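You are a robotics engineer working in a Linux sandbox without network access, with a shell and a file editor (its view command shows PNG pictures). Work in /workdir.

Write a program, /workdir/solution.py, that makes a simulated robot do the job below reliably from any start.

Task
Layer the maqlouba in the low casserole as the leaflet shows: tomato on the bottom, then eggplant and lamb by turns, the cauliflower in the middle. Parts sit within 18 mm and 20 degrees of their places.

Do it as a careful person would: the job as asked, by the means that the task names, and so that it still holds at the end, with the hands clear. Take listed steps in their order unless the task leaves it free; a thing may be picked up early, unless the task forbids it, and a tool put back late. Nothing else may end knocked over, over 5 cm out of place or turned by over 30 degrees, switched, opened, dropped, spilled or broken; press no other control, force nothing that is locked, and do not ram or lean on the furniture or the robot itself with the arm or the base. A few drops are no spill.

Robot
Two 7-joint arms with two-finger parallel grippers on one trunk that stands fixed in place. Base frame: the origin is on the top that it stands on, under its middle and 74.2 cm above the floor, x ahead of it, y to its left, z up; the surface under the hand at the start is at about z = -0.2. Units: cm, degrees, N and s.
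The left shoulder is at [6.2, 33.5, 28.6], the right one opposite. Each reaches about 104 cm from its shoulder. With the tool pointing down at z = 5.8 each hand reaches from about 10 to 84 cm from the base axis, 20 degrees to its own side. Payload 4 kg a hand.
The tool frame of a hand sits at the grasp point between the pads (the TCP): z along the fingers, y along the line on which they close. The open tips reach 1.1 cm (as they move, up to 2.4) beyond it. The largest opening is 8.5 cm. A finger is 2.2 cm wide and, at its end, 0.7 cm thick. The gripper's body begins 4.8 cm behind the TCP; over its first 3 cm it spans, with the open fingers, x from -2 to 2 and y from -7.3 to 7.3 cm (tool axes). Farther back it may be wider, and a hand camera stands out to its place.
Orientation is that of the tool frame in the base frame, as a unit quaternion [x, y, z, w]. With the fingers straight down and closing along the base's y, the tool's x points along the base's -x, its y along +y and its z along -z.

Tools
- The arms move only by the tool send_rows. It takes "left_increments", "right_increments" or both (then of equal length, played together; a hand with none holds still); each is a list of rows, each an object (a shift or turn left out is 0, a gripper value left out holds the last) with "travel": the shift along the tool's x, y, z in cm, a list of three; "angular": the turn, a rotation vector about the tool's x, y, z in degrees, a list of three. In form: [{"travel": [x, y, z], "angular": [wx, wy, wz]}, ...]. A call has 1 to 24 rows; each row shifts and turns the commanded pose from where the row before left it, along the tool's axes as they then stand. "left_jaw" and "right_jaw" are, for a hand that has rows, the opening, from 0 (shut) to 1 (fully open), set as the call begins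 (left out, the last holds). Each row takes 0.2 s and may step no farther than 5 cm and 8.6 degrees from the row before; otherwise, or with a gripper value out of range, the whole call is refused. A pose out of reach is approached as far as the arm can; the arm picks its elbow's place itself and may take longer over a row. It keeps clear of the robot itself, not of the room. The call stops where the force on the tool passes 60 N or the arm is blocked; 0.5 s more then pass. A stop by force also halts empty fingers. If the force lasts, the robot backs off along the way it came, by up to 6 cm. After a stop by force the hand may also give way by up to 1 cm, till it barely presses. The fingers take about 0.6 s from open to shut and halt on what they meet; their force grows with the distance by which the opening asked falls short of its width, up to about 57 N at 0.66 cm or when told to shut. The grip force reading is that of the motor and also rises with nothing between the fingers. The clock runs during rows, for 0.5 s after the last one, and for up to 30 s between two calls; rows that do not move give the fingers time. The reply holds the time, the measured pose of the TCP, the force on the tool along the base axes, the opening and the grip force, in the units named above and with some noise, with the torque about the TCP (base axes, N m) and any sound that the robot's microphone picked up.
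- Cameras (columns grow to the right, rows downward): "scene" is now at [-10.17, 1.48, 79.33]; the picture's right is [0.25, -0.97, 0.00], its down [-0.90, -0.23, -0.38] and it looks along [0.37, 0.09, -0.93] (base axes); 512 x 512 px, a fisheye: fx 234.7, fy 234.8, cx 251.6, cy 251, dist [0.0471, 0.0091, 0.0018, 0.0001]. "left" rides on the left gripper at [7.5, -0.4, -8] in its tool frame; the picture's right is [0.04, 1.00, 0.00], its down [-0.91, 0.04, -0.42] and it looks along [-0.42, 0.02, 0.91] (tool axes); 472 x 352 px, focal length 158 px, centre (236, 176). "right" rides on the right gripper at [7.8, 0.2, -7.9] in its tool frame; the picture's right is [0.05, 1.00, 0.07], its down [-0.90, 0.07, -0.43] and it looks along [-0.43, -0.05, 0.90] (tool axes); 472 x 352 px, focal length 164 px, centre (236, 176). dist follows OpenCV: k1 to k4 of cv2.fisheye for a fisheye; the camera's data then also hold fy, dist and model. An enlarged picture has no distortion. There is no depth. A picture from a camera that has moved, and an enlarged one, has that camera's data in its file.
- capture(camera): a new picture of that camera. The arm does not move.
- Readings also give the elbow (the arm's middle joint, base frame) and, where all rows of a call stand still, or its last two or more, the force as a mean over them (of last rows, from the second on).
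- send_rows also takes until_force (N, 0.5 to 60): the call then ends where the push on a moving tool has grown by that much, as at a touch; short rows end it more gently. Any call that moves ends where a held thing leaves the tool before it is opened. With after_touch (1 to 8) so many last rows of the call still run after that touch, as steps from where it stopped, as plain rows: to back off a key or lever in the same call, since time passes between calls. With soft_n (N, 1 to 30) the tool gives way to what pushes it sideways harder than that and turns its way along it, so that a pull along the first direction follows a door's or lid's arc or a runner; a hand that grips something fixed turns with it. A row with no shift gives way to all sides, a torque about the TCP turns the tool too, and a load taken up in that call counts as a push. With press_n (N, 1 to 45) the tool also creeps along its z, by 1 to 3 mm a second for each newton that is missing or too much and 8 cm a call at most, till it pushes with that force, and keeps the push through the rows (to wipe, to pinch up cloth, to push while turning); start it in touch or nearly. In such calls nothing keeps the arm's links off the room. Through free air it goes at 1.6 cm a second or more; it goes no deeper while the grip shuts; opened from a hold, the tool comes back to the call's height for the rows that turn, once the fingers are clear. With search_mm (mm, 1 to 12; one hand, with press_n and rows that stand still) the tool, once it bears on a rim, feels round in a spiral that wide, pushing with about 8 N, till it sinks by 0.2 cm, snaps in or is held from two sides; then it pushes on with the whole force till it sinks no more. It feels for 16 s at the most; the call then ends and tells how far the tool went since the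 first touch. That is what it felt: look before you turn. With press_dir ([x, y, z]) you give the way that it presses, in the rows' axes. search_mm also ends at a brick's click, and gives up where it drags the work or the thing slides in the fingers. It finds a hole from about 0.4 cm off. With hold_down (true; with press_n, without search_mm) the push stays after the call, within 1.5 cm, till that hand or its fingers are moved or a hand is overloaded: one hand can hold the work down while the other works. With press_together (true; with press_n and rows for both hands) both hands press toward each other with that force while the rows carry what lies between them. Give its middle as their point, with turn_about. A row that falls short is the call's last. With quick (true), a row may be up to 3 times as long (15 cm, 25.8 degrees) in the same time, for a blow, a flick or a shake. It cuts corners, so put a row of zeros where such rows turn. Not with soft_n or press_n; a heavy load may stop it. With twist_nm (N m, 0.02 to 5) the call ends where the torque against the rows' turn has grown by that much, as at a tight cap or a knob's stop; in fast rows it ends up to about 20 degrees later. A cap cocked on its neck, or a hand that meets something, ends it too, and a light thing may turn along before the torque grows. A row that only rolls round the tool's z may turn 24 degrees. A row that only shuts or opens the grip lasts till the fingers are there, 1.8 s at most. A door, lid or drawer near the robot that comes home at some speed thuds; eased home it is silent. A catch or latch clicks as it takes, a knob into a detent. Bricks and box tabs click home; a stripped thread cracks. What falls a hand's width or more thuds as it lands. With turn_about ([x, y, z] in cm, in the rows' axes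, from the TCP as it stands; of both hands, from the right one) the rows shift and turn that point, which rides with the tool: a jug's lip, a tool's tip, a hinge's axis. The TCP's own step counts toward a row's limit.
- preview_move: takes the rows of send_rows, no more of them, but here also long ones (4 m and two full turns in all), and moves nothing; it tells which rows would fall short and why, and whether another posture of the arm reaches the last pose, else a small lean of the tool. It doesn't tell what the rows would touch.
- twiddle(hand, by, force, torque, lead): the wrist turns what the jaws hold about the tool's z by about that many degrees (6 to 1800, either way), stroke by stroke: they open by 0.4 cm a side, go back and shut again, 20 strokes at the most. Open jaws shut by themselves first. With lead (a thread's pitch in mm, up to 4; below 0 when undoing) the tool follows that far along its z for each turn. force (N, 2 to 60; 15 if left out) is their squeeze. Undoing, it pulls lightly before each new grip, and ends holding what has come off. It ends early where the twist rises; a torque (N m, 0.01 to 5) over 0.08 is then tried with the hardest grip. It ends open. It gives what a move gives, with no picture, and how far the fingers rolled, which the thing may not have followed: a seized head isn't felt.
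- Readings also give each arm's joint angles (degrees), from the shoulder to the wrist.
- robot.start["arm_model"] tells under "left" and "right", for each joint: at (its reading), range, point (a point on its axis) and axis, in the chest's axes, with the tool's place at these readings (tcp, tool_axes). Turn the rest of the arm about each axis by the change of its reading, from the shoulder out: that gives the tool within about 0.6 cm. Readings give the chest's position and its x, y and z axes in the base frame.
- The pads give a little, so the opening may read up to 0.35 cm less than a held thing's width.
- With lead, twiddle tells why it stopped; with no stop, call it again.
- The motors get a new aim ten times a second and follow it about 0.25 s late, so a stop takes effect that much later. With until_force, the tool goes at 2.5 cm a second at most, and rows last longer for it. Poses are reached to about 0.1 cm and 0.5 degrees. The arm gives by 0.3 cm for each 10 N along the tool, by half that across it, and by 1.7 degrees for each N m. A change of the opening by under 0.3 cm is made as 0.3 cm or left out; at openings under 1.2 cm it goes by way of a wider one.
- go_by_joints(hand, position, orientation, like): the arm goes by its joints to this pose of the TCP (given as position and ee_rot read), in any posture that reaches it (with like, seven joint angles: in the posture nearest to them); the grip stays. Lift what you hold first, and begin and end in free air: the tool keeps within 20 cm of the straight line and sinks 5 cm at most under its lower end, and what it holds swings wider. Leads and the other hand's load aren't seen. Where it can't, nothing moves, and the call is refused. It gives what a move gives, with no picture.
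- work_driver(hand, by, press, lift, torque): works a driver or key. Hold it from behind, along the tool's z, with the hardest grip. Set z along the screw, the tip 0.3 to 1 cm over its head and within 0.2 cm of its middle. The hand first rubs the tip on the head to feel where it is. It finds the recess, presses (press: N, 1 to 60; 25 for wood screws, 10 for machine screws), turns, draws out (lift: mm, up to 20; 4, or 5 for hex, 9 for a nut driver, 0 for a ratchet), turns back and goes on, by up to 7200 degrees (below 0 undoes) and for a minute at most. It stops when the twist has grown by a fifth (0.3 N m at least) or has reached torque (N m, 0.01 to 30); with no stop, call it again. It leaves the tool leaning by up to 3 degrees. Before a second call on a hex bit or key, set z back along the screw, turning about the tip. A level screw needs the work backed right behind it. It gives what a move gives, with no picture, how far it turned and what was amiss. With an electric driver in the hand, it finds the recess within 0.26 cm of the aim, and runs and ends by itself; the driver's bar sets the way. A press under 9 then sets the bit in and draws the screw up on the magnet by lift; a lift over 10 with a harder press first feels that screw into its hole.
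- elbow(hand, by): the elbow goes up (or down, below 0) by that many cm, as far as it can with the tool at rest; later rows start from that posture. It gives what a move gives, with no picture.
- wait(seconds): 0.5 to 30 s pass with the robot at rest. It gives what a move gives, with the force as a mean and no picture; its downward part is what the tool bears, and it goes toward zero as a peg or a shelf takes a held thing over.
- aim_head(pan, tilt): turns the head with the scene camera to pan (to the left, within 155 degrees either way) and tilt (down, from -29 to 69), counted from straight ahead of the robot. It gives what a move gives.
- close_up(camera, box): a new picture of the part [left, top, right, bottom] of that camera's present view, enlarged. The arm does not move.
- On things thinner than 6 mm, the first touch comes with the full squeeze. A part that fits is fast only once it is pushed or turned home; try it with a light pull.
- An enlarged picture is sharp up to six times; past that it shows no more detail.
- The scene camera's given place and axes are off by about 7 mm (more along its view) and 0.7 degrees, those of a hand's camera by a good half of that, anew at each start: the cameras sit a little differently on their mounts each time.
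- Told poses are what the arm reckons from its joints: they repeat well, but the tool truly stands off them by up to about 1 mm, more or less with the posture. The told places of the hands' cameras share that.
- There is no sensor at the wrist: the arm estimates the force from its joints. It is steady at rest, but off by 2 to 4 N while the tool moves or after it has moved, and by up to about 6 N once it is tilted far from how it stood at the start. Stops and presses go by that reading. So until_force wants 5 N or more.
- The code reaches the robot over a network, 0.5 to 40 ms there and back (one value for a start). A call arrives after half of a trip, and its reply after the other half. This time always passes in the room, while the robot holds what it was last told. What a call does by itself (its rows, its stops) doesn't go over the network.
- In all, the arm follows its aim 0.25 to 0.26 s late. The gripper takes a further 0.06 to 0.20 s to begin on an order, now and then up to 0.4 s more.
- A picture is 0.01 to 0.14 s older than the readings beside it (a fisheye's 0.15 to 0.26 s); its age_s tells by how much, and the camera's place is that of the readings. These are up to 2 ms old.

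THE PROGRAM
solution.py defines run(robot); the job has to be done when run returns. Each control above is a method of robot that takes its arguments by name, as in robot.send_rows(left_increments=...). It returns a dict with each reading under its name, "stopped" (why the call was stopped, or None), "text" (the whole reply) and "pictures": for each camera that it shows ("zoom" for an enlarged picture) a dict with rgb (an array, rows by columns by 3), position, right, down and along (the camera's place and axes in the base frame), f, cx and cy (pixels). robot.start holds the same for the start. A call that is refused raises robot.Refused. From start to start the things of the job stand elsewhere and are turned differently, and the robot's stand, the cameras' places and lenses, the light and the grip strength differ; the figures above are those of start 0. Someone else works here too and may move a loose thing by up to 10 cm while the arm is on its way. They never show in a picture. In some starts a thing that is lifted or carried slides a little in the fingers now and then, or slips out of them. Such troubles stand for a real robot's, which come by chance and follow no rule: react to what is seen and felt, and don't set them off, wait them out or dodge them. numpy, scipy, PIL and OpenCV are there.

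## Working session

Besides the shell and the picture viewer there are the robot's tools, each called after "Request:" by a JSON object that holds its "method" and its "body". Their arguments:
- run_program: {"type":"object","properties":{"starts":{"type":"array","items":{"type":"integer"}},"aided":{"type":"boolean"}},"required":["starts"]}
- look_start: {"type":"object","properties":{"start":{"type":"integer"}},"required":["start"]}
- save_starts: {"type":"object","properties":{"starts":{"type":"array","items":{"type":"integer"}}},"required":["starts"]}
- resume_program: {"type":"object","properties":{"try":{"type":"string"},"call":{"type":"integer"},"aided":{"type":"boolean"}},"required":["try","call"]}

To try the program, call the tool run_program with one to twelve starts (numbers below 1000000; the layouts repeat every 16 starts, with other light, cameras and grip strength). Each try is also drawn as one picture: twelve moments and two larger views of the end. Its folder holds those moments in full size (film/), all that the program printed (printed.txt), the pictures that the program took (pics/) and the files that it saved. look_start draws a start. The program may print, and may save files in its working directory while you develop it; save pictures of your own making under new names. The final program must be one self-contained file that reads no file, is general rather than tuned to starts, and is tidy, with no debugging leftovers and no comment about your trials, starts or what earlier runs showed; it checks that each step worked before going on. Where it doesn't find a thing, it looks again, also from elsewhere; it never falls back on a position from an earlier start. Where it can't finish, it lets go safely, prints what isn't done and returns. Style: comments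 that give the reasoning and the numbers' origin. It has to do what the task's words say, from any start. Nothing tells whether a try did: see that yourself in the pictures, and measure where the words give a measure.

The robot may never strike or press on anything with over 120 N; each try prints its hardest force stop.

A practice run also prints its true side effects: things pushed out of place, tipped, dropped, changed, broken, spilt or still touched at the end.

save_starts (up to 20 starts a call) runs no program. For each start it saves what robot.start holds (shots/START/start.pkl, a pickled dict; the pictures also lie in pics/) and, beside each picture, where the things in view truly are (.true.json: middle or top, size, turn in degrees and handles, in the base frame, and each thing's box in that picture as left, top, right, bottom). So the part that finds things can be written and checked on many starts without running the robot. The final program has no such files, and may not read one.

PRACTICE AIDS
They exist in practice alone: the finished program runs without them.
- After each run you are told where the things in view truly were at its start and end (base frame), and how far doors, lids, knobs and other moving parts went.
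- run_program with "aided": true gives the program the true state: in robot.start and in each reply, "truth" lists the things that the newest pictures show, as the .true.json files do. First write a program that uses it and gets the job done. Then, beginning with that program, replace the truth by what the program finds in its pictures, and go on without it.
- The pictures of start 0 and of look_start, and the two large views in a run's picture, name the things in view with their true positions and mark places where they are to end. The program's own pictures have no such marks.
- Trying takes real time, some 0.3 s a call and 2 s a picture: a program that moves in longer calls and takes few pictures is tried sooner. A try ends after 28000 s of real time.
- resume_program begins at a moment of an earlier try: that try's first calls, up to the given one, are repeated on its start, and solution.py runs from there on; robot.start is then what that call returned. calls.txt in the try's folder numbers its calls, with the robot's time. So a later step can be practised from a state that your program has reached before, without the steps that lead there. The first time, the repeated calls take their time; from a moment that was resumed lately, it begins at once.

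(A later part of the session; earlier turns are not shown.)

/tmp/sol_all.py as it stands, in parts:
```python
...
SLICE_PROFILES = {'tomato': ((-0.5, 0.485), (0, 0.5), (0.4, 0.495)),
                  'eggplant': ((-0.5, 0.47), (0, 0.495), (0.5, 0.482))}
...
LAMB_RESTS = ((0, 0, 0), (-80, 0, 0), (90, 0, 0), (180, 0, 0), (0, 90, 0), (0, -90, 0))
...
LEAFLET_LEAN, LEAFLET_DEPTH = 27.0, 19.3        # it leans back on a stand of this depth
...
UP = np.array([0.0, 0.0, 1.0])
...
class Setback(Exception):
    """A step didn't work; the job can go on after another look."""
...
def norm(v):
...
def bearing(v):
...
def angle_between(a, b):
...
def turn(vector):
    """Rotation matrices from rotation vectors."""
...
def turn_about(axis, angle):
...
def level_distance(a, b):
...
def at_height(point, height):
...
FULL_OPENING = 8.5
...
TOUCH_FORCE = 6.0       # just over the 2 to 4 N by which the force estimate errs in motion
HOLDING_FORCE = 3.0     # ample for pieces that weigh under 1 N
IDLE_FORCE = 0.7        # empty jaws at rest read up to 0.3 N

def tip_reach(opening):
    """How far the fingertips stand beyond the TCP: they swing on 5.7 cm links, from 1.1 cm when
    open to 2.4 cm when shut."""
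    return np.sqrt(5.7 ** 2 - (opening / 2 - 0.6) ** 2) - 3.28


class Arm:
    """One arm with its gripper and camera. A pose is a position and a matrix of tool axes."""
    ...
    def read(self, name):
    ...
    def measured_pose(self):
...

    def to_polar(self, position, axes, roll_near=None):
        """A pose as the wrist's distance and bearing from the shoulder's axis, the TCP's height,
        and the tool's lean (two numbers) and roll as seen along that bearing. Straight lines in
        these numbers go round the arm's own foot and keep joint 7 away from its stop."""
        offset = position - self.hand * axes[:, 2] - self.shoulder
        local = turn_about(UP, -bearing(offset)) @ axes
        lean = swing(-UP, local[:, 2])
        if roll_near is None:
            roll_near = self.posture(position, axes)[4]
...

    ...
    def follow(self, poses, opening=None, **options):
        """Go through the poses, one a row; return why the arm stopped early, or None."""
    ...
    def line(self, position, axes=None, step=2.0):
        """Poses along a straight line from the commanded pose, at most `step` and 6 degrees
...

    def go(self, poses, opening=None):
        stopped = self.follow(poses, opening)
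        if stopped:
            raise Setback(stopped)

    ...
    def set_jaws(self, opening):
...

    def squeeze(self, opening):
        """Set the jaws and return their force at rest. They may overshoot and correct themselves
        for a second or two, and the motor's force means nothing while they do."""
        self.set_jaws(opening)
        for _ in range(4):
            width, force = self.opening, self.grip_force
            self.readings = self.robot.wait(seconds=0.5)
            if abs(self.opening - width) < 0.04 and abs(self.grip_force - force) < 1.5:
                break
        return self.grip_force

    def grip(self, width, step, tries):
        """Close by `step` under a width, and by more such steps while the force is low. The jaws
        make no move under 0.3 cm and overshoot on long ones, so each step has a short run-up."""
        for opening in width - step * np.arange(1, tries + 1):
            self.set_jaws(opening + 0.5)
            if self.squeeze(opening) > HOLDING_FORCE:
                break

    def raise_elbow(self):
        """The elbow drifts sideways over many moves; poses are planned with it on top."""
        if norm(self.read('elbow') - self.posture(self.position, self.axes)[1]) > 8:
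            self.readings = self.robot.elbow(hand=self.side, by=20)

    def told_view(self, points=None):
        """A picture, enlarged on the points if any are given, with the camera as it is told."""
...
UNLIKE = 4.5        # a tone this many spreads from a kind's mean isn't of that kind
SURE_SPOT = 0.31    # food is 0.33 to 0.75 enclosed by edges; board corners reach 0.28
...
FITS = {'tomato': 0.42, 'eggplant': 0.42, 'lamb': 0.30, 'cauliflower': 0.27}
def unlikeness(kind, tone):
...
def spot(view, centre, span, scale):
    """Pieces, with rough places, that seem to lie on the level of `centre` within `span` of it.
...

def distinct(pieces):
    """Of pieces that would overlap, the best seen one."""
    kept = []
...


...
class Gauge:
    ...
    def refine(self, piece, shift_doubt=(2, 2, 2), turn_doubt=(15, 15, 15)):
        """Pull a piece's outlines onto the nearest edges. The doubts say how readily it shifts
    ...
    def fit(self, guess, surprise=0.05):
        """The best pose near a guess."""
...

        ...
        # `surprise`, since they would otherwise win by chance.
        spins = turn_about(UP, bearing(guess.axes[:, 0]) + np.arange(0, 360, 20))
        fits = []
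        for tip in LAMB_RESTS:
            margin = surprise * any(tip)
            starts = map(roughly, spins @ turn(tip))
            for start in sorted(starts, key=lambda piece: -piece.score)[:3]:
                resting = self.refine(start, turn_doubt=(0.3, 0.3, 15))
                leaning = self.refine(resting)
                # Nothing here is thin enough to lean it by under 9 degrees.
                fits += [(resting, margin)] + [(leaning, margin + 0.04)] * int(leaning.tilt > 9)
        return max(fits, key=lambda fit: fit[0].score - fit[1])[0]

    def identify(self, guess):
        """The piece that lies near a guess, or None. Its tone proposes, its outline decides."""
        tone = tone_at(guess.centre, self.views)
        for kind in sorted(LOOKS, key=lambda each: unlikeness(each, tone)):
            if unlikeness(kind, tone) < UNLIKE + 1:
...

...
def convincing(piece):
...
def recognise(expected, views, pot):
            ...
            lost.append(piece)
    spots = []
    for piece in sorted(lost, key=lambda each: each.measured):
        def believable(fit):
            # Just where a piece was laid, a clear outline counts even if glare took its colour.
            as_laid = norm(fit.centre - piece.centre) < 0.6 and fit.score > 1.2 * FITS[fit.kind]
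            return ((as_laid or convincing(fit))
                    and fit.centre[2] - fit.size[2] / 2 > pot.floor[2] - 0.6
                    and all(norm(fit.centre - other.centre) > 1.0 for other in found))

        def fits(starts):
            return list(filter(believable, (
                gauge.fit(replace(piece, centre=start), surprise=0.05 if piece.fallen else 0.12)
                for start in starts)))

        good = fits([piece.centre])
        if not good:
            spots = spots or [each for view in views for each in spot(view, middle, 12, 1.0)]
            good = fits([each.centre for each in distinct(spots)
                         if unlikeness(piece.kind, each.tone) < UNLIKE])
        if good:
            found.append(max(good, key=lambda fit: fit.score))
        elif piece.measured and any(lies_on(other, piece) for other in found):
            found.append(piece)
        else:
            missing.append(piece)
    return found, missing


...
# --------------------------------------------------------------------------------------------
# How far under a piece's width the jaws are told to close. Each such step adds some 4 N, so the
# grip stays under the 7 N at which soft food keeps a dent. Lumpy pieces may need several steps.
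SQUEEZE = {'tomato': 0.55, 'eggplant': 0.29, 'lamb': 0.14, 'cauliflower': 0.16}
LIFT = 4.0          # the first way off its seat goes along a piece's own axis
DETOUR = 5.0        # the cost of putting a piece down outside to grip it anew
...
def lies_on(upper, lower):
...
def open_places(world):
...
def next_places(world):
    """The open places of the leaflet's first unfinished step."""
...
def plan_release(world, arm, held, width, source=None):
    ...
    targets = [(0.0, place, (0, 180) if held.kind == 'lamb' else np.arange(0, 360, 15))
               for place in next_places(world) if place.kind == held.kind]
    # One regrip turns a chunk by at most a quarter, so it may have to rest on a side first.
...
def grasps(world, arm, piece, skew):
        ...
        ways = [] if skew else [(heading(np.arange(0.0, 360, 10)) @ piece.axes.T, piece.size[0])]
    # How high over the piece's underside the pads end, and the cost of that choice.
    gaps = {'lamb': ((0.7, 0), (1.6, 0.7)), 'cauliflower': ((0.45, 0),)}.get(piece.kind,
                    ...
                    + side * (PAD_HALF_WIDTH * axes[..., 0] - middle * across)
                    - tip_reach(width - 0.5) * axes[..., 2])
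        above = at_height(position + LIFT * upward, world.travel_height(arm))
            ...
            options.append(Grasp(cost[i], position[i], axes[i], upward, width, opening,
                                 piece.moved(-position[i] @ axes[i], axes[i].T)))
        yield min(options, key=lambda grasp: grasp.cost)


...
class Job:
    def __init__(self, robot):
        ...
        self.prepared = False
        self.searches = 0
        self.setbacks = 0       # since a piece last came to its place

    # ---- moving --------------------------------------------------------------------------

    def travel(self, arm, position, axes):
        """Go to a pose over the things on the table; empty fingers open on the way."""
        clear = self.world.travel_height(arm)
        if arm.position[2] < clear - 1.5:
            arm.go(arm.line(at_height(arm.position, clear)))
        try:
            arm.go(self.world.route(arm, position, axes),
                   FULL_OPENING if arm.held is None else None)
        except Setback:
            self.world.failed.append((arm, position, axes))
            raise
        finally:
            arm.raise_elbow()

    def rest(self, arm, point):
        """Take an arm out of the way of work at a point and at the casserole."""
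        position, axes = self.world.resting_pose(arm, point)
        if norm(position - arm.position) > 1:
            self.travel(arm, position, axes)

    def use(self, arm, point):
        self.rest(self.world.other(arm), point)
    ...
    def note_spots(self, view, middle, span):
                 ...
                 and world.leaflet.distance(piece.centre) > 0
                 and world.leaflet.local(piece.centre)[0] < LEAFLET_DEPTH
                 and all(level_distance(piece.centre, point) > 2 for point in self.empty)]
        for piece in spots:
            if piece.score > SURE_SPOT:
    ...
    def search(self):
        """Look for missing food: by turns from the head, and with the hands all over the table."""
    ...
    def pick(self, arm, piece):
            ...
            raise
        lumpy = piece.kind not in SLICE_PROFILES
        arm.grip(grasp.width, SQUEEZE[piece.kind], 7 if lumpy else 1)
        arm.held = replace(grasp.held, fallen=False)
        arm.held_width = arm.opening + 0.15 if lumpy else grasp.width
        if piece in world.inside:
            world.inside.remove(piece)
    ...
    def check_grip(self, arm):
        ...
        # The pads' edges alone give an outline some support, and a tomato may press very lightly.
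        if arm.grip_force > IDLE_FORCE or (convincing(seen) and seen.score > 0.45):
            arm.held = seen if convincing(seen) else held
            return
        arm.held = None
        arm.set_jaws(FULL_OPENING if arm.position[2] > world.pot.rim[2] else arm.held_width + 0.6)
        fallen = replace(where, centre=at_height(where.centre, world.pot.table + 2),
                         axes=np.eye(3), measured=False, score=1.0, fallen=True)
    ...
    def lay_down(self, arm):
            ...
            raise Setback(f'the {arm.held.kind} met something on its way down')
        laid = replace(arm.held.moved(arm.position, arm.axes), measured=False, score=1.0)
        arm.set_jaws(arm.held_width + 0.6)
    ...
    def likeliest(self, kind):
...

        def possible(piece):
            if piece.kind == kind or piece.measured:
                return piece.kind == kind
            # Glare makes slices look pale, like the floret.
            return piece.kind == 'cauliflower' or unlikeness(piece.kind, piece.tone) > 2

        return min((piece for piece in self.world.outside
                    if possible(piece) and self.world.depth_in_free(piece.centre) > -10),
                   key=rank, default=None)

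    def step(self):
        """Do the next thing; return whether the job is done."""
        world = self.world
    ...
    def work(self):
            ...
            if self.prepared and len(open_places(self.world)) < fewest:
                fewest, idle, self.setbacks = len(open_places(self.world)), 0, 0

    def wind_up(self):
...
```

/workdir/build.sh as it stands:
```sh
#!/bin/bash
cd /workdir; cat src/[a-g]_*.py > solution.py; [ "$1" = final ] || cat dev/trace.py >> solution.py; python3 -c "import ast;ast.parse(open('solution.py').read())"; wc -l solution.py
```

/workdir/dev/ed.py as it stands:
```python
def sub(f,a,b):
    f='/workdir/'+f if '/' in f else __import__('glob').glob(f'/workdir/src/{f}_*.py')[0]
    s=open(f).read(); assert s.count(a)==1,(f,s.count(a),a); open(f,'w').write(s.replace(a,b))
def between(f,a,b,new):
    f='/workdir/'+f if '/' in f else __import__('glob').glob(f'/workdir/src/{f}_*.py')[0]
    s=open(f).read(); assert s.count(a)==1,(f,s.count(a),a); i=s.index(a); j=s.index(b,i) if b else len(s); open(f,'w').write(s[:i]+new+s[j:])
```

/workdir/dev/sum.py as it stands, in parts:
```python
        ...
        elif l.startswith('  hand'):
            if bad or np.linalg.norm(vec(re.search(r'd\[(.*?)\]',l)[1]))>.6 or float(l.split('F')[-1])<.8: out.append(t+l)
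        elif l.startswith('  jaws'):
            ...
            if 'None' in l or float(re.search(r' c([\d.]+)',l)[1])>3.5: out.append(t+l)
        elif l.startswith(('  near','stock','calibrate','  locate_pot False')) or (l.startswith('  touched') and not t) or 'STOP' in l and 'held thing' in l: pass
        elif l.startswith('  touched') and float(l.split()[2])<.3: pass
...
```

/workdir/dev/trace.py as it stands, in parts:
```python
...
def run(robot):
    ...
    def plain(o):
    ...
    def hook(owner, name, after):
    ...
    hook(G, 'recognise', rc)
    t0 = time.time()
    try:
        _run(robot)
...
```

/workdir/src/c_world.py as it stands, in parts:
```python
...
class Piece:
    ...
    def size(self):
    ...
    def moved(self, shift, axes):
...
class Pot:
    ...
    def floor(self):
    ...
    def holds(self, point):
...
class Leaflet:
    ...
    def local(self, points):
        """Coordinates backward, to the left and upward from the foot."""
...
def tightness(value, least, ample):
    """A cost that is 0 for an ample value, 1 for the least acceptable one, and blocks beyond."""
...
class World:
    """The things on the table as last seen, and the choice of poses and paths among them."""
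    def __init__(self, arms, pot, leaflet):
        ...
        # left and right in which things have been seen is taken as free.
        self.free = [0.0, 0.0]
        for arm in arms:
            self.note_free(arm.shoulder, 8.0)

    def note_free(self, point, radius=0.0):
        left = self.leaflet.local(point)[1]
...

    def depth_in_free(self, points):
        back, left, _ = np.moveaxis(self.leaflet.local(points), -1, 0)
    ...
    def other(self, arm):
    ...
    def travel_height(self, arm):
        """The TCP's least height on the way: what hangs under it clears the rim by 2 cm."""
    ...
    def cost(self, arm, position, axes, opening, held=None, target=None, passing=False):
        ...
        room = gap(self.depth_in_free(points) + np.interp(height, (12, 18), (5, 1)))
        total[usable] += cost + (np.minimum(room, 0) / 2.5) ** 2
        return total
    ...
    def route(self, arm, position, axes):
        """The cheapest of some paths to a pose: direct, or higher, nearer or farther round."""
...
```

```bash
cd /workdir && python - <<'EOF'
import sys; sys.path.insert(0,'dev')
from ed import *
# ---- grip
between('b',"HOLDING_FORCE = 3.0","\n\ndef tip_reach","IDLE_FORCE = 0.4        # empty jaws at rest read up to 0.3 N\n")
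between('b',"    def squeeze(self, opening):","    def raise_elbow",'''    def squeeze(self, opening):
        """Close the jaws to an opening and return their force at rest. They make no move under
        0.3 cm, so they take a run-up."""
        self.set_jaws(opening + 0.6)
        self.set_jaws(opening)
        for _ in range(4):
            width, force = self.opening, self.grip_force
            self.readings = self.robot.wait(seconds=0.5)
            if abs(self.opening - width) < 0.06 and abs(self.grip_force - force) < 1.5:
                break
        return (force + self.grip_force) / 2

    def grip(self, width, force):
        """Close on a piece just until the jaws press with a force. Jaws that are held up a
        millimetre short may drive on with full force, which crushes food; so no step goes farther
        than that into the piece, and those after the first touch are smaller still."""
        self.set_jaws(width)        # this centres it
        opening = width - 0.13
        for _ in range(12):
            felt = self.squeeze(opening)
            if felt > force:
                break
            opening -= 0.03 if felt > IDLE_FORCE else 0.09

''')
sub('b','''    def go(self, poses, opening=None):
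        stopped = self.follow(poses, opening)
''','''    def go(self, poses, opening=None, **options):
        stopped = self.follow(poses, opening, **options)
''')
between('f',"# How far under a piece's width","LIFT = 4.0","""# The grip for each kind: about twice its weight, and far under the 7 N that dent soft food.
GRIP_FORCES = {'tomato': 0.5, 'eggplant': 1.0, 'lamb': 1.0, 'cauliflower': 0.9}
""")
sub('f',"tip_reach(width - 0.5)","tip_reach(width - 0.15)")
sub('g','''        lumpy = piece.kind not in SLICE_PROFILES
        arm.grip(grasp.width, SQUEEZE[piece.kind], 7 if lumpy else 1)
        arm.held = replace(grasp.held, fallen=False)
        arm.held_width = arm.opening + 0.15 if lumpy else grasp.width
''','''        # One slip may be chance; after more the pads are taken to be slick.
        arm.grip(grasp.width, GRIP_FORCES[piece.kind] + 0.4 * np.clip(self.slips - 1, 0, 3))
        # Which face is up can't be told well on a chunk that leans, so it counts as fallen until
        # it has been put down on a clearing.
        arm.held = replace(grasp.held,
                           fallen=piece.kind == 'lamb' and angle_between(grasp.upward, UP) > 25)
        arm.held_width = grasp.width if piece.kind in SLICE_PROFILES else arm.opening + 0.1
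''')
sub('g',"""        arm.held = None
        arm.set_jaws(FULL_OPENING if""","""        arm.held = None
        self.slips += 1
        arm.set_jaws(FULL_OPENING if""")
sub('g',"""        if arm.grip_force > IDLE_FORCE or (convincing(seen) and seen.score > 0.45):""","""        if arm.grip_force > IDLE_FORCE or seen.score > FITS[held.kind] + 0.03:""")
sub('g',"laid = replace(arm.held.moved(arm.position, arm.axes), measured=False, score=1.0)","""laid = replace(arm.held.moved(arm.position, arm.axes), measured=False, score=1.0,
                       fallen=False)""")
sub('g','''        self.searches = 0
        self.setbacks = 0       # since a piece last came to its place
''','''        self.searches = self.setbacks = self.slips = 0      # since a piece last came to its place
''')
sub('g','''                fewest, idle, self.setbacks = len(open_places(self.world)), 0, 0
''','''                fewest = len(open_places(self.world))
                idle = self.searches = self.setbacks = self.slips = 0
''')
# fallen flag set in grasps, so that planning sees it too
sub('g','''        # Which face is up can't be told well on a chunk that leans, so it counts as fallen until
        # it has been put down on a clearing.
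        arm.held = replace(grasp.held,
                           fallen=piece.kind == 'lamb' and angle_between(grasp.upward, UP) > 25)
''','''        arm.held = grasp.held
''')
sub('f','''    # How high over the piece's underside''','''    # Which face is up can't be told well on a chunk that leans steeply, so it counts as fallen
    # until it has been put down on a clearing.
    taken = replace(piece, fallen=piece.kind == 'lamb' and angle_between(upward, UP) > 25)
    # How high over the piece's underside''')
sub('f',"piece.moved(-position[i] @ axes[i], axes[i].T)))","taken.moved(-position[i] @ axes[i], axes[i].T)))")
sub('f',"for place in next_places(world) if place.kind == held.kind]","for place in next_places(world) if place.kind == held.kind and not held.fallen]")
# ---- lamb in any orientation
between('e',"        spins = turn_about(UP, bearing(guess.axes[:, 0])","    def identify",'''        spins = turn_about(UP, bearing(guess.axes[:, 0]) + np.arange(0, 360, 20))
        fits = []
        for tip in LAMB_RESTS:
            margin = surprise * any(tip)
            for start in best_seen(map(roughly, spins @ turn(tip)), 3):
                resting = self.refine(start, turn_doubt=(0.3, 0.3, 15))
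                leaning = self.refine(resting)
                # Nothing here is thin enough to lean it by under 9 degrees.
                fits += [(resting, margin)] + [(leaning, margin + 0.04)] * int(leaning.tilt > 9)
        if guess.fallen:        # it may be wedged in at any angle
            starts = map(roughly, Rotation.random(600, random_state=0).as_matrix())
            fits += [(self.refine(self.refine(start)), surprise + 0.04)
                     for start in best_seen(starts, 25)]
        return max(fits, key=lambda fit: (convincing(fit[0]), fit[0].score - fit[1]))[0]

''')
sub('e','''def distinct(pieces):''','''def best_seen(pieces, count):
    return sorted(pieces, key=lambda piece: -piece.score)[:count]


def distinct(pieces):''')
between('e',"    spots = []\n    for piece in sorted(lost","        if good:",'''    spots = []
    for piece in sorted(lost, key=lambda each: (each.fallen, each.measured)):
        def believable(fit):
            # Just where a piece was laid, a clear outline counts even if glare took its colour.
            as_laid = norm(fit.centre - piece.centre) < 0.6 and fit.score > 1.2 * FITS[fit.kind]
            shows_through = any(
                lies_on(fit, other) and unlikeness(other.kind, fit.tone)
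                < unlikeness(fit.kind, fit.tone) - 1 for other in found)
            return ((as_laid or convincing(fit) and not shows_through)
                    and fit.centre[2] - fit.size[2] / 2 > pot.floor[2] - 0.6
                    and all(norm(fit.centre - other.centre) > 1.0 for other in found))

        def fits(starts):
            return list(filter(believable, (
                gauge.fit(replace(piece, centre=start), surprise=0.05 if piece.fallen else 0.12)
                for start in starts)))

        good = fits([piece.centre])
        if piece.fallen or not good:
            spots = spots or [each for view in views for each in spot(view, middle, 13, 1.0)]
            good += fits([each.centre for each in distinct(spots)
                          if pot.holds(each.centre) and unlikeness(piece.kind, each.tone) < UNLIKE
                          and not any(other.kind == each.kind for other in found
                                      if level_distance(other.centre, each.centre) < 1.2)])
''')
# ---- junk, walls
sub('g','''                 and world.leaflet.local(piece.centre)[0] < LEAFLET_DEPTH
''','''                 and world.leaflet.local(piece.centre)[0] < LEAFLET_DEPTH
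                 and piece.centre[0] > -6       # the table ends behind the robot's feet
''')
between('g',"        def possible(piece):","    def step(self):",'''        def possible(piece):
            if piece.measured:
                return piece.kind == kind
            # Each search in vain admits fainter spots. Glare makes slices look like the floret.
            return (piece.score > SURE_SPOT - 0.03 * (1 + self.searches)
                    and self.world.depth_in_free(piece.centre) > -10
                    and (piece.kind in (kind, 'cauliflower')
                         or unlikeness(kind, piece.tone) < UNLIKE - 1 + self.searches))

        return min(filter(possible, self.world.outside), key=rank, default=None)

''')
between('g',"    def travel(self, arm, position, axes):","    def rest(self",'''    def travel(self, arm, position, axes):
        """Go to a pose over the things on the table; empty fingers open on the way. Farther to
        the side than ever before, the hand goes slowly and feels for a wall."""
        world = self.world
        clear = world.travel_height(arm)
        if arm.position[2] < clear - 1.5:
            arm.go(arm.line(at_height(arm.position, clear)))
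        try:
            poses = world.route(arm, position, axes)
            known = world.known_part(arm, poses)
            opening = FULL_OPENING if arm.held is None else None
            arm.go(poses[:known], opening)
            arm.go(poses[known:], opening, until_force=2 * TOUCH_FORCE)
            world.note_visit(arm)
        except Setback:
            world.failed.append((arm, position, axes))
            raise
        finally:
            arm.raise_elbow()

''')
sub('c','''        self.free = [0.0, 0.0]
        for arm in arms:
            self.note_free(arm.shoulder, 8.0)
''','''        self.free = [0.0, 0.0]
        for arm in arms:
            self.note_free(arm.shoulder, 8.0)
        self.visited = [arm.shoulder for arm in arms]       # points at which hands have been
''')
sub('c','''    def depth_in_free(self, points):''','''    def note_visit(self, arm):
        self.visited += list(arm.extremes(arm.position, arm.axes))

    def known_part(self, arm, poses):
        """How many of a path's first poses go no farther to the side than hands have been."""
        been = self.leaflet.local(np.array(self.visited))[:, 1]
        for count, pose in enumerate(poses):
            left = self.leaflet.local(arm.extremes(*pose))[:, 1]
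            if left.min() < been.min() - 0.5 or left.max() > been.max() + 0.5:
                return count
        return len(poses)

    def depth_in_free(self, points):''')
sub('c',"total[usable] += cost + (np.minimum(room, 0) / 2.5) ** 2","total[usable] += cost + 10 * tightness(room, -8, 0)")
sub('b','''    def to_polar(self''','''    def extremes(self, position, axes):
        """The hand's outermost points: the TCP, the camera and the wrist."""
        return position + np.array([0 * UP, self.mount.position, -self.hand * UP]) @ axes.T

    def to_polar(self''')
sub('b','''        stopped = self.follow(poses, opening, **options)
        if stopped:
            raise Setback(stopped)
''','''        """Go through the poses. After a stop, go back by a few of them, away from the cause."""
        way = [(self.position, self.axes), *poses]
        stopped = self.follow(poses, opening, **options)
        if stopped:
            nearest = np.argmin([norm(self.extremes(*pose) - self.extremes(*self.measured_pose()))
                                 .sum() for pose in way])
            self.follow(self.line(*way[max(nearest - 2, 0)]), until_force=2 * TOUCH_FORCE)
            raise Setback(stopped)
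''')
# trace: dump of the world at setbacks
sub('dev/trace.py',"    t0 = time.time()\n",'''    def dump(why, extra=None):
        w = J[0].world
        if w is None: return
        arms = [dict({k: plain(v) for k, v in a.__dict__.items() if k not in ('robot', 'readings')}, readings={k: v for k, v in a.readings.items() if k not in ('pictures', 'truth')}) for a in w.arms]
        REC.append(('world', why, arms, {k: plain(v) for k, v in w.__dict__.items() if k != 'arms'}, plain(extra), now[0]))
    def guard(owner, name):
        f = getattr(owner, name)
        def g(*a, **k):
            try: return f(*a, **k)
            except Setback as e:
                if not hasattr(e, 'told'):
                    e.told = 1; dump(name + ': ' + str(e), a[1:])
                    if not isinstance(e, NoPath) or 'look' not in [x.name for x in traceback.extract_stack()]: print('   in', '>'.join(x.name for x in traceback.extract_stack() if x.name not in ('g', 'run', 'work', 'step') and 'solution' in x.filename), name, *(x.side for x in a if isinstance(x, Arm)), len(REC) - 1)
                raise
        setattr(owner, name, g)
    for o, n in ((World, 'route'), (Job, 'travel'), (Job, 'look'), (Job, 'pick'), (Job, 'lay_down')): guard(o, n)
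    hook(Arm, 'follow', lambda r, a, p, *_, **k: r == 'the arm fell short' and print('   short', a.side, a.position, p[-1][0], len(p), a.read('joint angles'), [l for l in a.readings['text'].split('\\n') if not l.startswith(('left_', 'right_', 'chest', 'head', 'time'))]))
    t0 = time.time()
''')
sub('dev/sum.py',"if not .8<float(re.search(r'F([\\d.]+)',l)[1])<8: out.append(t+l)","if float(re.search(r'F([\\d.]+)',l)[1])>5: out.append(t+l)")
sub('dev/sum.py',"or float(l.split('F')[-1])<.8","or float(l.split('F')[-1])<.25")
sub('dev/sum.py'," or 'STOP' in l and 'held thing' in l: pass",": pass\n        elif 'STOP' in l and 'held thing' in l:\n            if 'in row 1 ' in l or 'in row' not in l: out.append(t+' SPIKE?')")
EOF
grep -n "left the tool" runs/025_start*/log.txt | grep STOP | cut -c1-150 | head -8; cat >> dev/load.py <<'EOF'
def world_of(r):
    arms=[]
    for d in r[2]:
        a=Arm.__new__(Arm); a.__dict__.update(d); arms.append(a)
    w=World.__new__(World); w.__dict__.update(r[3]); w.arms=arms
    by={a.side:a for a in arms}; w.failed=[(by[f[0]],*f[1:]) for f in w.failed]
    return w,[by.get(x,x) if isinstance(x,str) else x for x in r[4]]
EOF
./build.sh
```

```text
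runs/025_start11/log.txt:40:   STOP stopped in row 1 (right hand): the held thing left the tool; the commanded pose is now the measured one
runs/025_start12/log.txt:29:   STOP stopped in row 1 (right hand): the held thing left the tool; the commanded pose is now the measured one
runs/025_start12/log.txt:127:   STOP stopped in row 1 (left hand): the held thing left the tool; the commanded pose is now the measured one
runs/025_start13/log.txt:22:   STOP stopped in row 4 (right hand): the held thing left the tool; the commanded pose is now the measured one
runs/025_start13/log.txt:61:   STOP stopped in row 1 (right hand): the held thing left the tool; the commanded pose is now the measured one
runs/025_start13/log.txt:87:   STOP stopped in row 1 (right hand): the held thing left the tool; the commanded pose is now the measured one
runs/025_start13/log.txt:117:   STOP stopped in row 1 (left hand): the held thing left the tool; the commanded pose is now the measured one
runs/025_start13/log.txt:137:   STOP stopped in row 3 (left hand): the held thing left the tool; the commanded pose is now the measured one
1936 solution.py
```

```bash
cd /workdir && wc -l src/*.py solution.py && cat src/a_head.py src/b_arm.py
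```

```text
   220 src/a_head.py
   208 src/b_arm.py
   349 src/c_world.py
   160 src/d_see.py
   313 src/e_pieces.py
   179 src/f_plan.py
   418 src/g_job.py
  1936 solution.py
  3783 total
"""Layer the maqlouba in the low casserole, in the order and pattern of the leaflet.

The head camera finds the casserole, the leaflet and the food. Each hand camera is then
calibrated on the casserole's rim. Piece by piece, a hand looks from two sides, fits the piece's
shape, picks the grasp with most room, grips softly, checks how the piece sits in the fingers
and where the casserole stands, lays the piece down and looks whether it lies in its place.

Lengths are in cm, angles in degrees and forces in N, in the base frame unless stated otherwise.
"""
from contextlib import suppress
from dataclasses import dataclass, field, replace
from functools import lru_cache
from itertools import combinations, product
from operator import itemgetter

import cv2
import numpy as np
from scipy import ndimage
from scipy.optimize import least_squares
from scipy.spatial.transform import Rotation

# --------------------------------------------------------------------------------------------
# The things. Casserole and food share one scale, which is measured on the rim; these are their
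# sizes at scale 1.
# --------------------------------------------------------------------------------------------
RIM_RADIUS = 12.75
RIM_WIDTH = 0.58
POT_HEIGHT = 8.43
POT_DEPTH = 8.05
HANDLE_REACH = 15.9        # from the casserole's axis
HANDLE_HALF_WIDTH = 4.2
SIZES = {'tomato': (5.51, 5.51, 1.23), 'eggplant': (5.93, 5.93, 1.54),
         'lamb': (4.88, 3.90, 3.19), 'cauliflower': (4.32, 4.32, 3.33)}
# A slice's side as (height, radius), in shares of its thickness and its diameter.
SLICE_PROFILES = {'tomato': ((-0.5, 0.485), (0, 0.5), (0.4, 0.495)),
                  'eggplant': ((-0.5, 0.47), (0, 0.495), (0.5, 0.482))}
# The floret is a ball, cut flat below; its widest part lies a little under its middle.
FLORET_PROFILE = ((-0.5, 0.366), (-0.35, 0.442), (-0.15, 0.495), (0.05, 0.483), (0.25, 0.402),
                  (0.48, 0.15))
# A lamb chunk is the hull of balls at these points, fitted to its outlines from all sides. Its
# lumps tell which face it lies on.
LAMB_BALL_RADIUS = 0.64
LAMB_BALLS = ((-1.78, -0.62, -0.75), (-1.32, -1.08, -1.07), (-1.56, -1.03, 0.66),
              (-1.70, 0.95, -1.06), (-1.76, 0.71, -1.02), (-1.54, 1.26, 0.53), (-1.17, 1.15, 0.98),
              (1.57, -0.97, -0.20), (1.19, -1.15, -1.02), (1.32, -1.17, 0.67), (0.78, -1.15, 0.83),
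              (1.80, 0.94, -0.43), (1.29, 1.28, -1.01), (1.30, 1.07, 0.97))
# The turns that put it on each of its six faces, the right one first.
LAMB_RESTS = ((0, 0, 0), (-80, 0, 0), (90, 0, 0), (180, 0, 0), (0, 90, 0), (0, -90, 0))
BOARD_THICKNESS = 1.25
LEAFLET_WIDTH, LEAFLET_LENGTH = 42.0, 29.7      # an A3 sheet
LEAFLET_LEAN, LEAFLET_DEPTH = 27.0, 19.3        # it leans back on a stand of this depth

# The leaflet's steps 2 to 6: the kind, its distance from the middle as a share of the rim's
# radius, and its bearings from the far handle, as measured in the drawing "from above".
STEPS = (('tomato', 0.0, (0,)),
         ('tomato', 0.546, (30, 90, 150, 210, 270, 330)),
         ('eggplant', 0.513, (0, 120, 240)),
         ('lamb', 0.476, (60, 180, 300)),
         ('cauliflower', 0.0, (0,)))

UP = np.array([0.0, 0.0, 1.0])
FINGERS_DOWN = np.diag([1.0, -1.0, -1.0])       # tool axes with the camera toward +x


class Setback(Exception):
    """A step didn't work; the job can go on after another look."""


class NoPath(Setback):
    """A pose can't be reached from here; the arm hasn't moved."""


# --------------------------------------------------------------------------------------------
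# Geometry
# --------------------------------------------------------------------------------------------
def norm(v):
    return np.linalg.norm(v, axis=-1)


def unit(v):
    return v / (norm(v)[..., None] + 1e-12)


def dot(a, b):
    return np.sum(a * b, axis=-1)


def wrap(angle, period=360.0):
    return (angle + period / 2) % period - period / 2


def heading(angle):
    """Level unit vectors with the given bearings."""
    angle = np.radians(angle)
    return np.stack([np.cos(angle), np.sin(angle), np.zeros_like(angle)], axis=-1)


def bearing(v):
    return np.degrees(np.arctan2(v[..., 1], v[..., 0]))


def angle_between(a, b):
    return np.degrees(np.arctan2(norm(np.cross(a, b)), dot(a, b)))


def angle_about(axis, a, b):
    """The signed angle from a to b, both at right angles to the axis."""
    return np.degrees(np.arctan2(dot(axis, np.cross(a, b)), dot(a, b)))


def turn(vector):
    """Rotation matrices from rotation vectors."""
    vector = np.array(vector, float)
    matrices = Rotation.from_rotvec(vector.reshape(-1, 3), degrees=True).as_matrix()
    return matrices.reshape(vector.shape + (3,))


def turn_vector(matrix):
    return Rotation.from_matrix(matrix).as_rotvec(degrees=True)


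def turn_about(axis, angle):
    return turn(np.asarray(angle, float)[..., None] * axis)


def swing(a, b):
    """The shortest rotation vector that takes direction a to direction b."""
    return unit(np.cross(a, b)) * angle_between(a, b)[..., None]


def grid(*ranges):
    """Every combination of the given values, as one flat array for each range."""
    return [values.ravel() for values in np.meshgrid(*ranges, indexing='ij')]


def around(span, step):
    return np.arange(-round(span / step), round(span / step) + 1) * step


def tilts(span, step):
    """Rotations about level axes."""
    return turn(np.column_stack(grid(around(span, step), around(span, step), 0)))


def circle(centre, radius, count=36):
    return (np.asarray(centre)[..., None, :]
            + np.asarray(radius)[..., None, None] * heading(np.linspace(0, 360, count + 1)))


def polyline(corners, count):
    return np.concatenate([np.linspace(a, b, count, endpoint=False)
                           for a, b in zip(corners, corners[1:])] + [corners[-1:]])


def crossing(starts, directions):
    """The point nearest to some lines."""
    across = np.array([np.eye(3) - np.outer(each, each) for each in unit(directions)])
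    return np.linalg.solve(across.sum(axis=0), np.einsum('nij,nj->i', across, starts))


def level_distance(a, b):
    return norm((a - b)[..., :2])


def at_height(point, height):
    return point * [1, 1, 0] + np.asarray(height)[..., None] * UP


@dataclass
class View:
    """A picture with its camera; the columns of `axes` are right, down and along."""
    rgb: np.ndarray
    position: np.ndarray
    axes: np.ndarray
    focal: float
    centre: np.ndarray
    fisheye: np.ndarray = None

    @classmethod
    def of(cls, picture):
        axes = np.column_stack([picture[name] for name in ('right', 'down', 'along')])
        return cls(np.asarray(picture['rgb']), np.array(picture['position'], float), axes,
                   picture['f'], np.array([picture['cx'], picture['cy']]) - 0.5,
                   picture['dist'] if picture.get('model') == 'fisheye' else None)

    def corrected(self, error):
        """The same view with the camera shifted (error[:3]) and turned (error[3:]) in its axes."""
        return replace(self, position=self.position + self.axes @ error[:3],
                       axes=self.axes @ turn(error[3:]))

    def project(self, points):
        local = (points - self.position) @ self.axes
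        if self.fisheye is None:
            return self.centre + self.focal * local[..., :2] / np.maximum(local[..., 2:], 0.1)
        angle = np.arctan2(norm(local[..., :2]), local[..., 2])
        angle = angle * np.polyval([*self.fisheye[::-1], 1.0], angle ** 2)
        return self.centre + self.focal * unit(local[..., :2]) * angle[..., None]

    def on_level(self, pixels, height):
        """Where the rays through pixels of an undistorted picture meet a level plane."""
        rays = (pixels - self.centre) / self.focal @ self.axes[:, :2].T + self.axes[:, 2]
        return self.position + rays * (height - self.position[2]) / rays[..., 2:]

    def shows(self, points):
        pixels = self.project(points)
        return np.all((pixels >= 1) & (pixels <= np.array(self.rgb.shape[1::-1]) - 2), axis=-1)

    def sample(self, image, points):
        """The image's values where a two-dimensional array of points appears."""
        return cv2.remap(image, self.project(points).astype(np.float32), None, cv2.INTER_LINEAR,
                         borderMode=cv2.BORDER_REPLICATE)

    def box_round(self, points):
        size = np.array(self.rgb.shape[1::-1])
        pixels = self.project(points)
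        low = np.clip(pixels.min(axis=0), 0, size - 40)
        high = np.clip(pixels.max(axis=0), low + 40, size)
        return [int(value) for value in (*low, *high)]


# --------------------------------------------------------------------------------------------
# The arms
# --------------------------------------------------------------------------------------------
FULL_OPENING = 8.5
PAD_HALF_WIDTH = 1.1
TOUCH_FORCE = 6.0       # just over the 2 to 4 N by which the force estimate errs in motion
IDLE_FORCE = 0.4        # empty jaws at rest read up to 0.3 N


def tip_reach(opening):
    """How far the fingertips stand beyond the TCP: they swing on 5.7 cm links, from 1.1 cm when
    open to 2.4 cm when shut."""
    return np.sqrt(5.7 ** 2 - (opening / 2 - 0.6) ** 2) - 3.28


class Arm:
    """One arm with its gripper and camera. A pose is a position and a matrix of tool axes."""

    def __init__(self, robot, side):
        self.robot, self.side = robot, side
        start = robot.start
        model = start['arm_model'][side]
        joints = np.array(model['point']) + start['chest position']
        self.shoulder = np.array([*joints[0, :2], joints[1, 2]])
        self.upper_arm = norm(joints[3] - joints[1])
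        self.forearm = norm(joints[5] - joints[3])
        self.hand = norm(np.array(model['tcp']) - model['point'][5])
        # The arms are mirror images: joints 1, 3, 5 and 7 count in opposite senses.
        self.sense = np.sign(model['axis'][0][2])
        self.readings = start
        self.position, self.axes = self.measured_pose()     # the commanded pose
        # The camera in the tool frame, and the error of that mounting once it is known.
        view = View.of(start['pictures'][side])
        self.mount = replace(view, position=(view.position - self.position) @ self.axes,
                             axes=self.axes.T @ view.axes)
        self.camera_error = np.zeros(6)
        self.held = None        # the piece between the fingers, in the tool frame
        self.held_width = 0.0

    def read(self, name):
        return np.array(self.readings[f'{self.side}_{name}'], float)

    @property
    def opening(self):
        return float(self.read('gripper_width'))

    @property
    def grip_force(self):
        return float(self.read('finger_force'))

    def measured_pose(self):
        return self.read('position'), Rotation.from_quat(self.read('ee_rot')).as_matrix()

    def posture(self, position, axes):
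        """Wrist, elbow and the angles of joints 5 to 7 with the elbow straight above the line
        from shoulder to wrist, which is near what the arm picks itself."""
        along = axes[..., 2]
        wrist = position - self.hand * along
        span = norm(wrist - self.shoulder)[..., None]
        toward = (wrist - self.shoulder) / span
        hinge = unit(np.cross(UP, toward))
        ahead = (self.upper_arm ** 2 + span ** 2 - self.forearm ** 2) / (2 * span)
        rise = np.sqrt(np.maximum(self.upper_arm ** 2 - ahead ** 2, 0))
        elbow = self.shoulder + ahead * toward + rise * np.cross(toward, hinge)
        forearm = unit(wrist - elbow)
        wrist_hinge = unit(np.cross(forearm, along))
        return (wrist, elbow, angle_about(forearm, hinge, wrist_hinge),
                angle_between(forearm, along), angle_about(along, -axes[..., 1], wrist_hinge))

    def extremes(self, position, axes):
        """The hand's outermost points: the TCP, the camera and the wrist."""
        return position + np.array([0 * UP, self.mount.position, -self.hand * UP]) @ axes.T

    def to_polar(self, position, axes, roll_near=None):
        """A pose as the wrist's distance and bearing from the shoulder's axis, the TCP's height,
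        and the tool's lean (two numbers) and roll as seen along that bearing. Straight lines in
        these numbers go round the arm's own foot and keep joint 7 away from its stop."""
        offset = position - self.hand * axes[:, 2] - self.shoulder
        local = turn_about(UP, -bearing(offset)) @ axes
        lean = swing(-UP, local[:, 2])
        if roll_near is None:
            roll_near = self.posture(position, axes)[4]
        roll = roll_near + wrap(bearing(turn(-lean) @ local[:, 0]) - roll_near)
        return np.array([norm(offset[:2]), bearing(offset), position[2], *lean[:2], roll])

    def from_polar(self, polar):
        distance, direction, height, lean_x, lean_y, roll = np.moveaxis(polar, -1, 0)
        lean = turn(np.stack([lean_x, lean_y, np.zeros_like(roll)], axis=-1))
        axes = turn_about(UP, direction) @ lean @ turn_about(UP, roll) @ FINGERS_DOWN
        position = (self.shoulder + distance[..., None] * heading(direction)
                    + self.hand * axes[..., 2])
        position[..., 2] = height
        return position, axes

    def polar(self):
        return self.to_polar(self.position, self.axes, self.sense * self.read('joint angles')[6])

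    def rows(self, poses):
        position, axes = self.position, self.axes
        rows = []
        for next_position, next_axes in poses:
            rows.append({'travel': ((next_position - position) @ axes).tolist(),
                         'angular': turn_vector(axes.T @ next_axes).tolist()})
            position, axes = next_position, next_axes
        return rows

    def follow(self, poses, opening=None, **options):
        """Go through the poses, one a row; return why the arm stopped early, or None."""
        if opening is not None:
            options[f'{self.side}_jaw'] = float(np.clip(opening / FULL_OPENING, 0, 1))
        for first in range(0, len(poses), 24):
            part = poses[first:first + 24]
            self.readings = self.robot.send_rows(
                **{f'{self.side}_increments': self.rows(part)}, **options)
            position, axes = self.measured_pose()
            stopped = self.readings['stopped']
            if not stopped and norm(position - part[-1][0]) > 1.0:
                stopped = 'the arm fell short'
            self.position, self.axes = (position, axes) if stopped else part[-1]
            if stopped:
                return stopped
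        return None

    def line(self, position, axes=None, step=2.0):
        """Poses along a straight line from the commanded pose, at most `step` and 6 degrees
        apart."""
        shift = position - self.position
        twist = np.zeros(3) if axes is None else turn_vector(self.axes.T @ axes)
        count = int(max(norm(shift) / step, norm(twist) / 6.0)) + 1
        return [(self.position + share * shift, self.axes @ turn(share * twist))
                for share in np.arange(1, count + 1) / count]

    def curve(self, corners, step=3.0):
        """Poses through corners in polar form, at most `step` and 7 degrees apart. The first and
        last rows are short, so that a held piece isn't jerked and pictures after it are sharp."""
        dense = np.concatenate([np.linspace(a, b, 60) for a, b in zip(corners, corners[1:])])
        position, axes = self.from_polar(dense)
        twist = norm(turn_vector(np.swapaxes(axes[:-1], 1, 2) @ axes[1:]))
        rows = np.cumsum([0, *np.maximum(norm(np.diff(position, axis=0)) / step, twist / 7.0)])
        lengths = np.array([0.3, 0.6, *[1.0] * max(int(rows[-1]), 0), 0.6, 0.3, 0.1, 0.0])
        marks = np.cumsum(lengths) / lengths.sum() * rows[-1]
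        polar = np.column_stack([np.interp(marks, rows, column) for column in dense.T])
        return list(zip(*self.from_polar(polar)))

    def go(self, poses, opening=None, **options):
        """Go through the poses. After a stop, go back by a few of them, away from the cause."""
        way = [(self.position, self.axes), *poses]
        stopped = self.follow(poses, opening, **options)
        if stopped:
            nearest = np.argmin([norm(self.extremes(*pose) - self.extremes(*self.measured_pose()))
                                 .sum() for pose in way])
            self.follow(self.line(*way[max(nearest - 2, 0)]), until_force=2 * TOUCH_FORCE)
            raise Setback(stopped)

    def feel_way_to(self, position):
        """Go slowly until something is touched; return how far is left to go. Rows of 0.2 cm
        let the force overshoot by only a few newtons. The force estimate can fake a touch, so
        only one that comes again at the same spot counts."""
        left = np.inf
        while self.follow(self.line(position, step=0.2), until_force=TOUCH_FORCE):
            before, left = left, norm(position - self.position)
            if left < 0.3 or left > before - 0.5:
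                return left
        return 0.0

    def set_jaws(self, opening):
        self.follow([(self.position, self.axes)], opening)

    def squeeze(self, opening):
        """Close the jaws to an opening and return their force at rest. They make no move under
        0.3 cm, so they take a run-up."""
        self.set_jaws(opening + 0.6)
        self.set_jaws(opening)
        for _ in range(4):
            width, force = self.opening, self.grip_force
            self.readings = self.robot.wait(seconds=0.5)
            if abs(self.opening - width) < 0.06 and abs(self.grip_force - force) < 1.5:
                break
        return (force + self.grip_force) / 2

    def grip(self, width, force):
        """Close on a piece just until the jaws press with a force. Jaws that are held up a
        millimetre short may drive on with full force, which crushes food; so no step goes farther
        than that into the piece, and those after the first touch are smaller still."""
        self.set_jaws(width)        # this centres it
        opening = width - 0.13
        for _ in range(12):
            felt = self.squeeze(opening)
            if felt > force:
                break
            opening -= 0.03 if felt > IDLE_FORCE else 0.09

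    def raise_elbow(self):
        """The elbow drifts sideways over many moves; poses are planned with it on top."""
        if norm(self.read('elbow') - self.posture(self.position, self.axes)[1]) > 8:
            self.readings = self.robot.elbow(hand=self.side, by=20)

    def told_view(self, points=None):
        """A picture, enlarged on the points if any are given, with the camera as it is told."""
        if points is None:
            return View.of(self.robot.capture(camera=self.side)['pictures'][self.side])
        box = self.mount.box_round((points - self.position) @ self.axes)
        return View.of(self.robot.close_up(camera=self.side, box=box)['pictures']['zoom'])

    def view(self, points=None):
        return self.told_view(points).corrected(self.camera_error)
```

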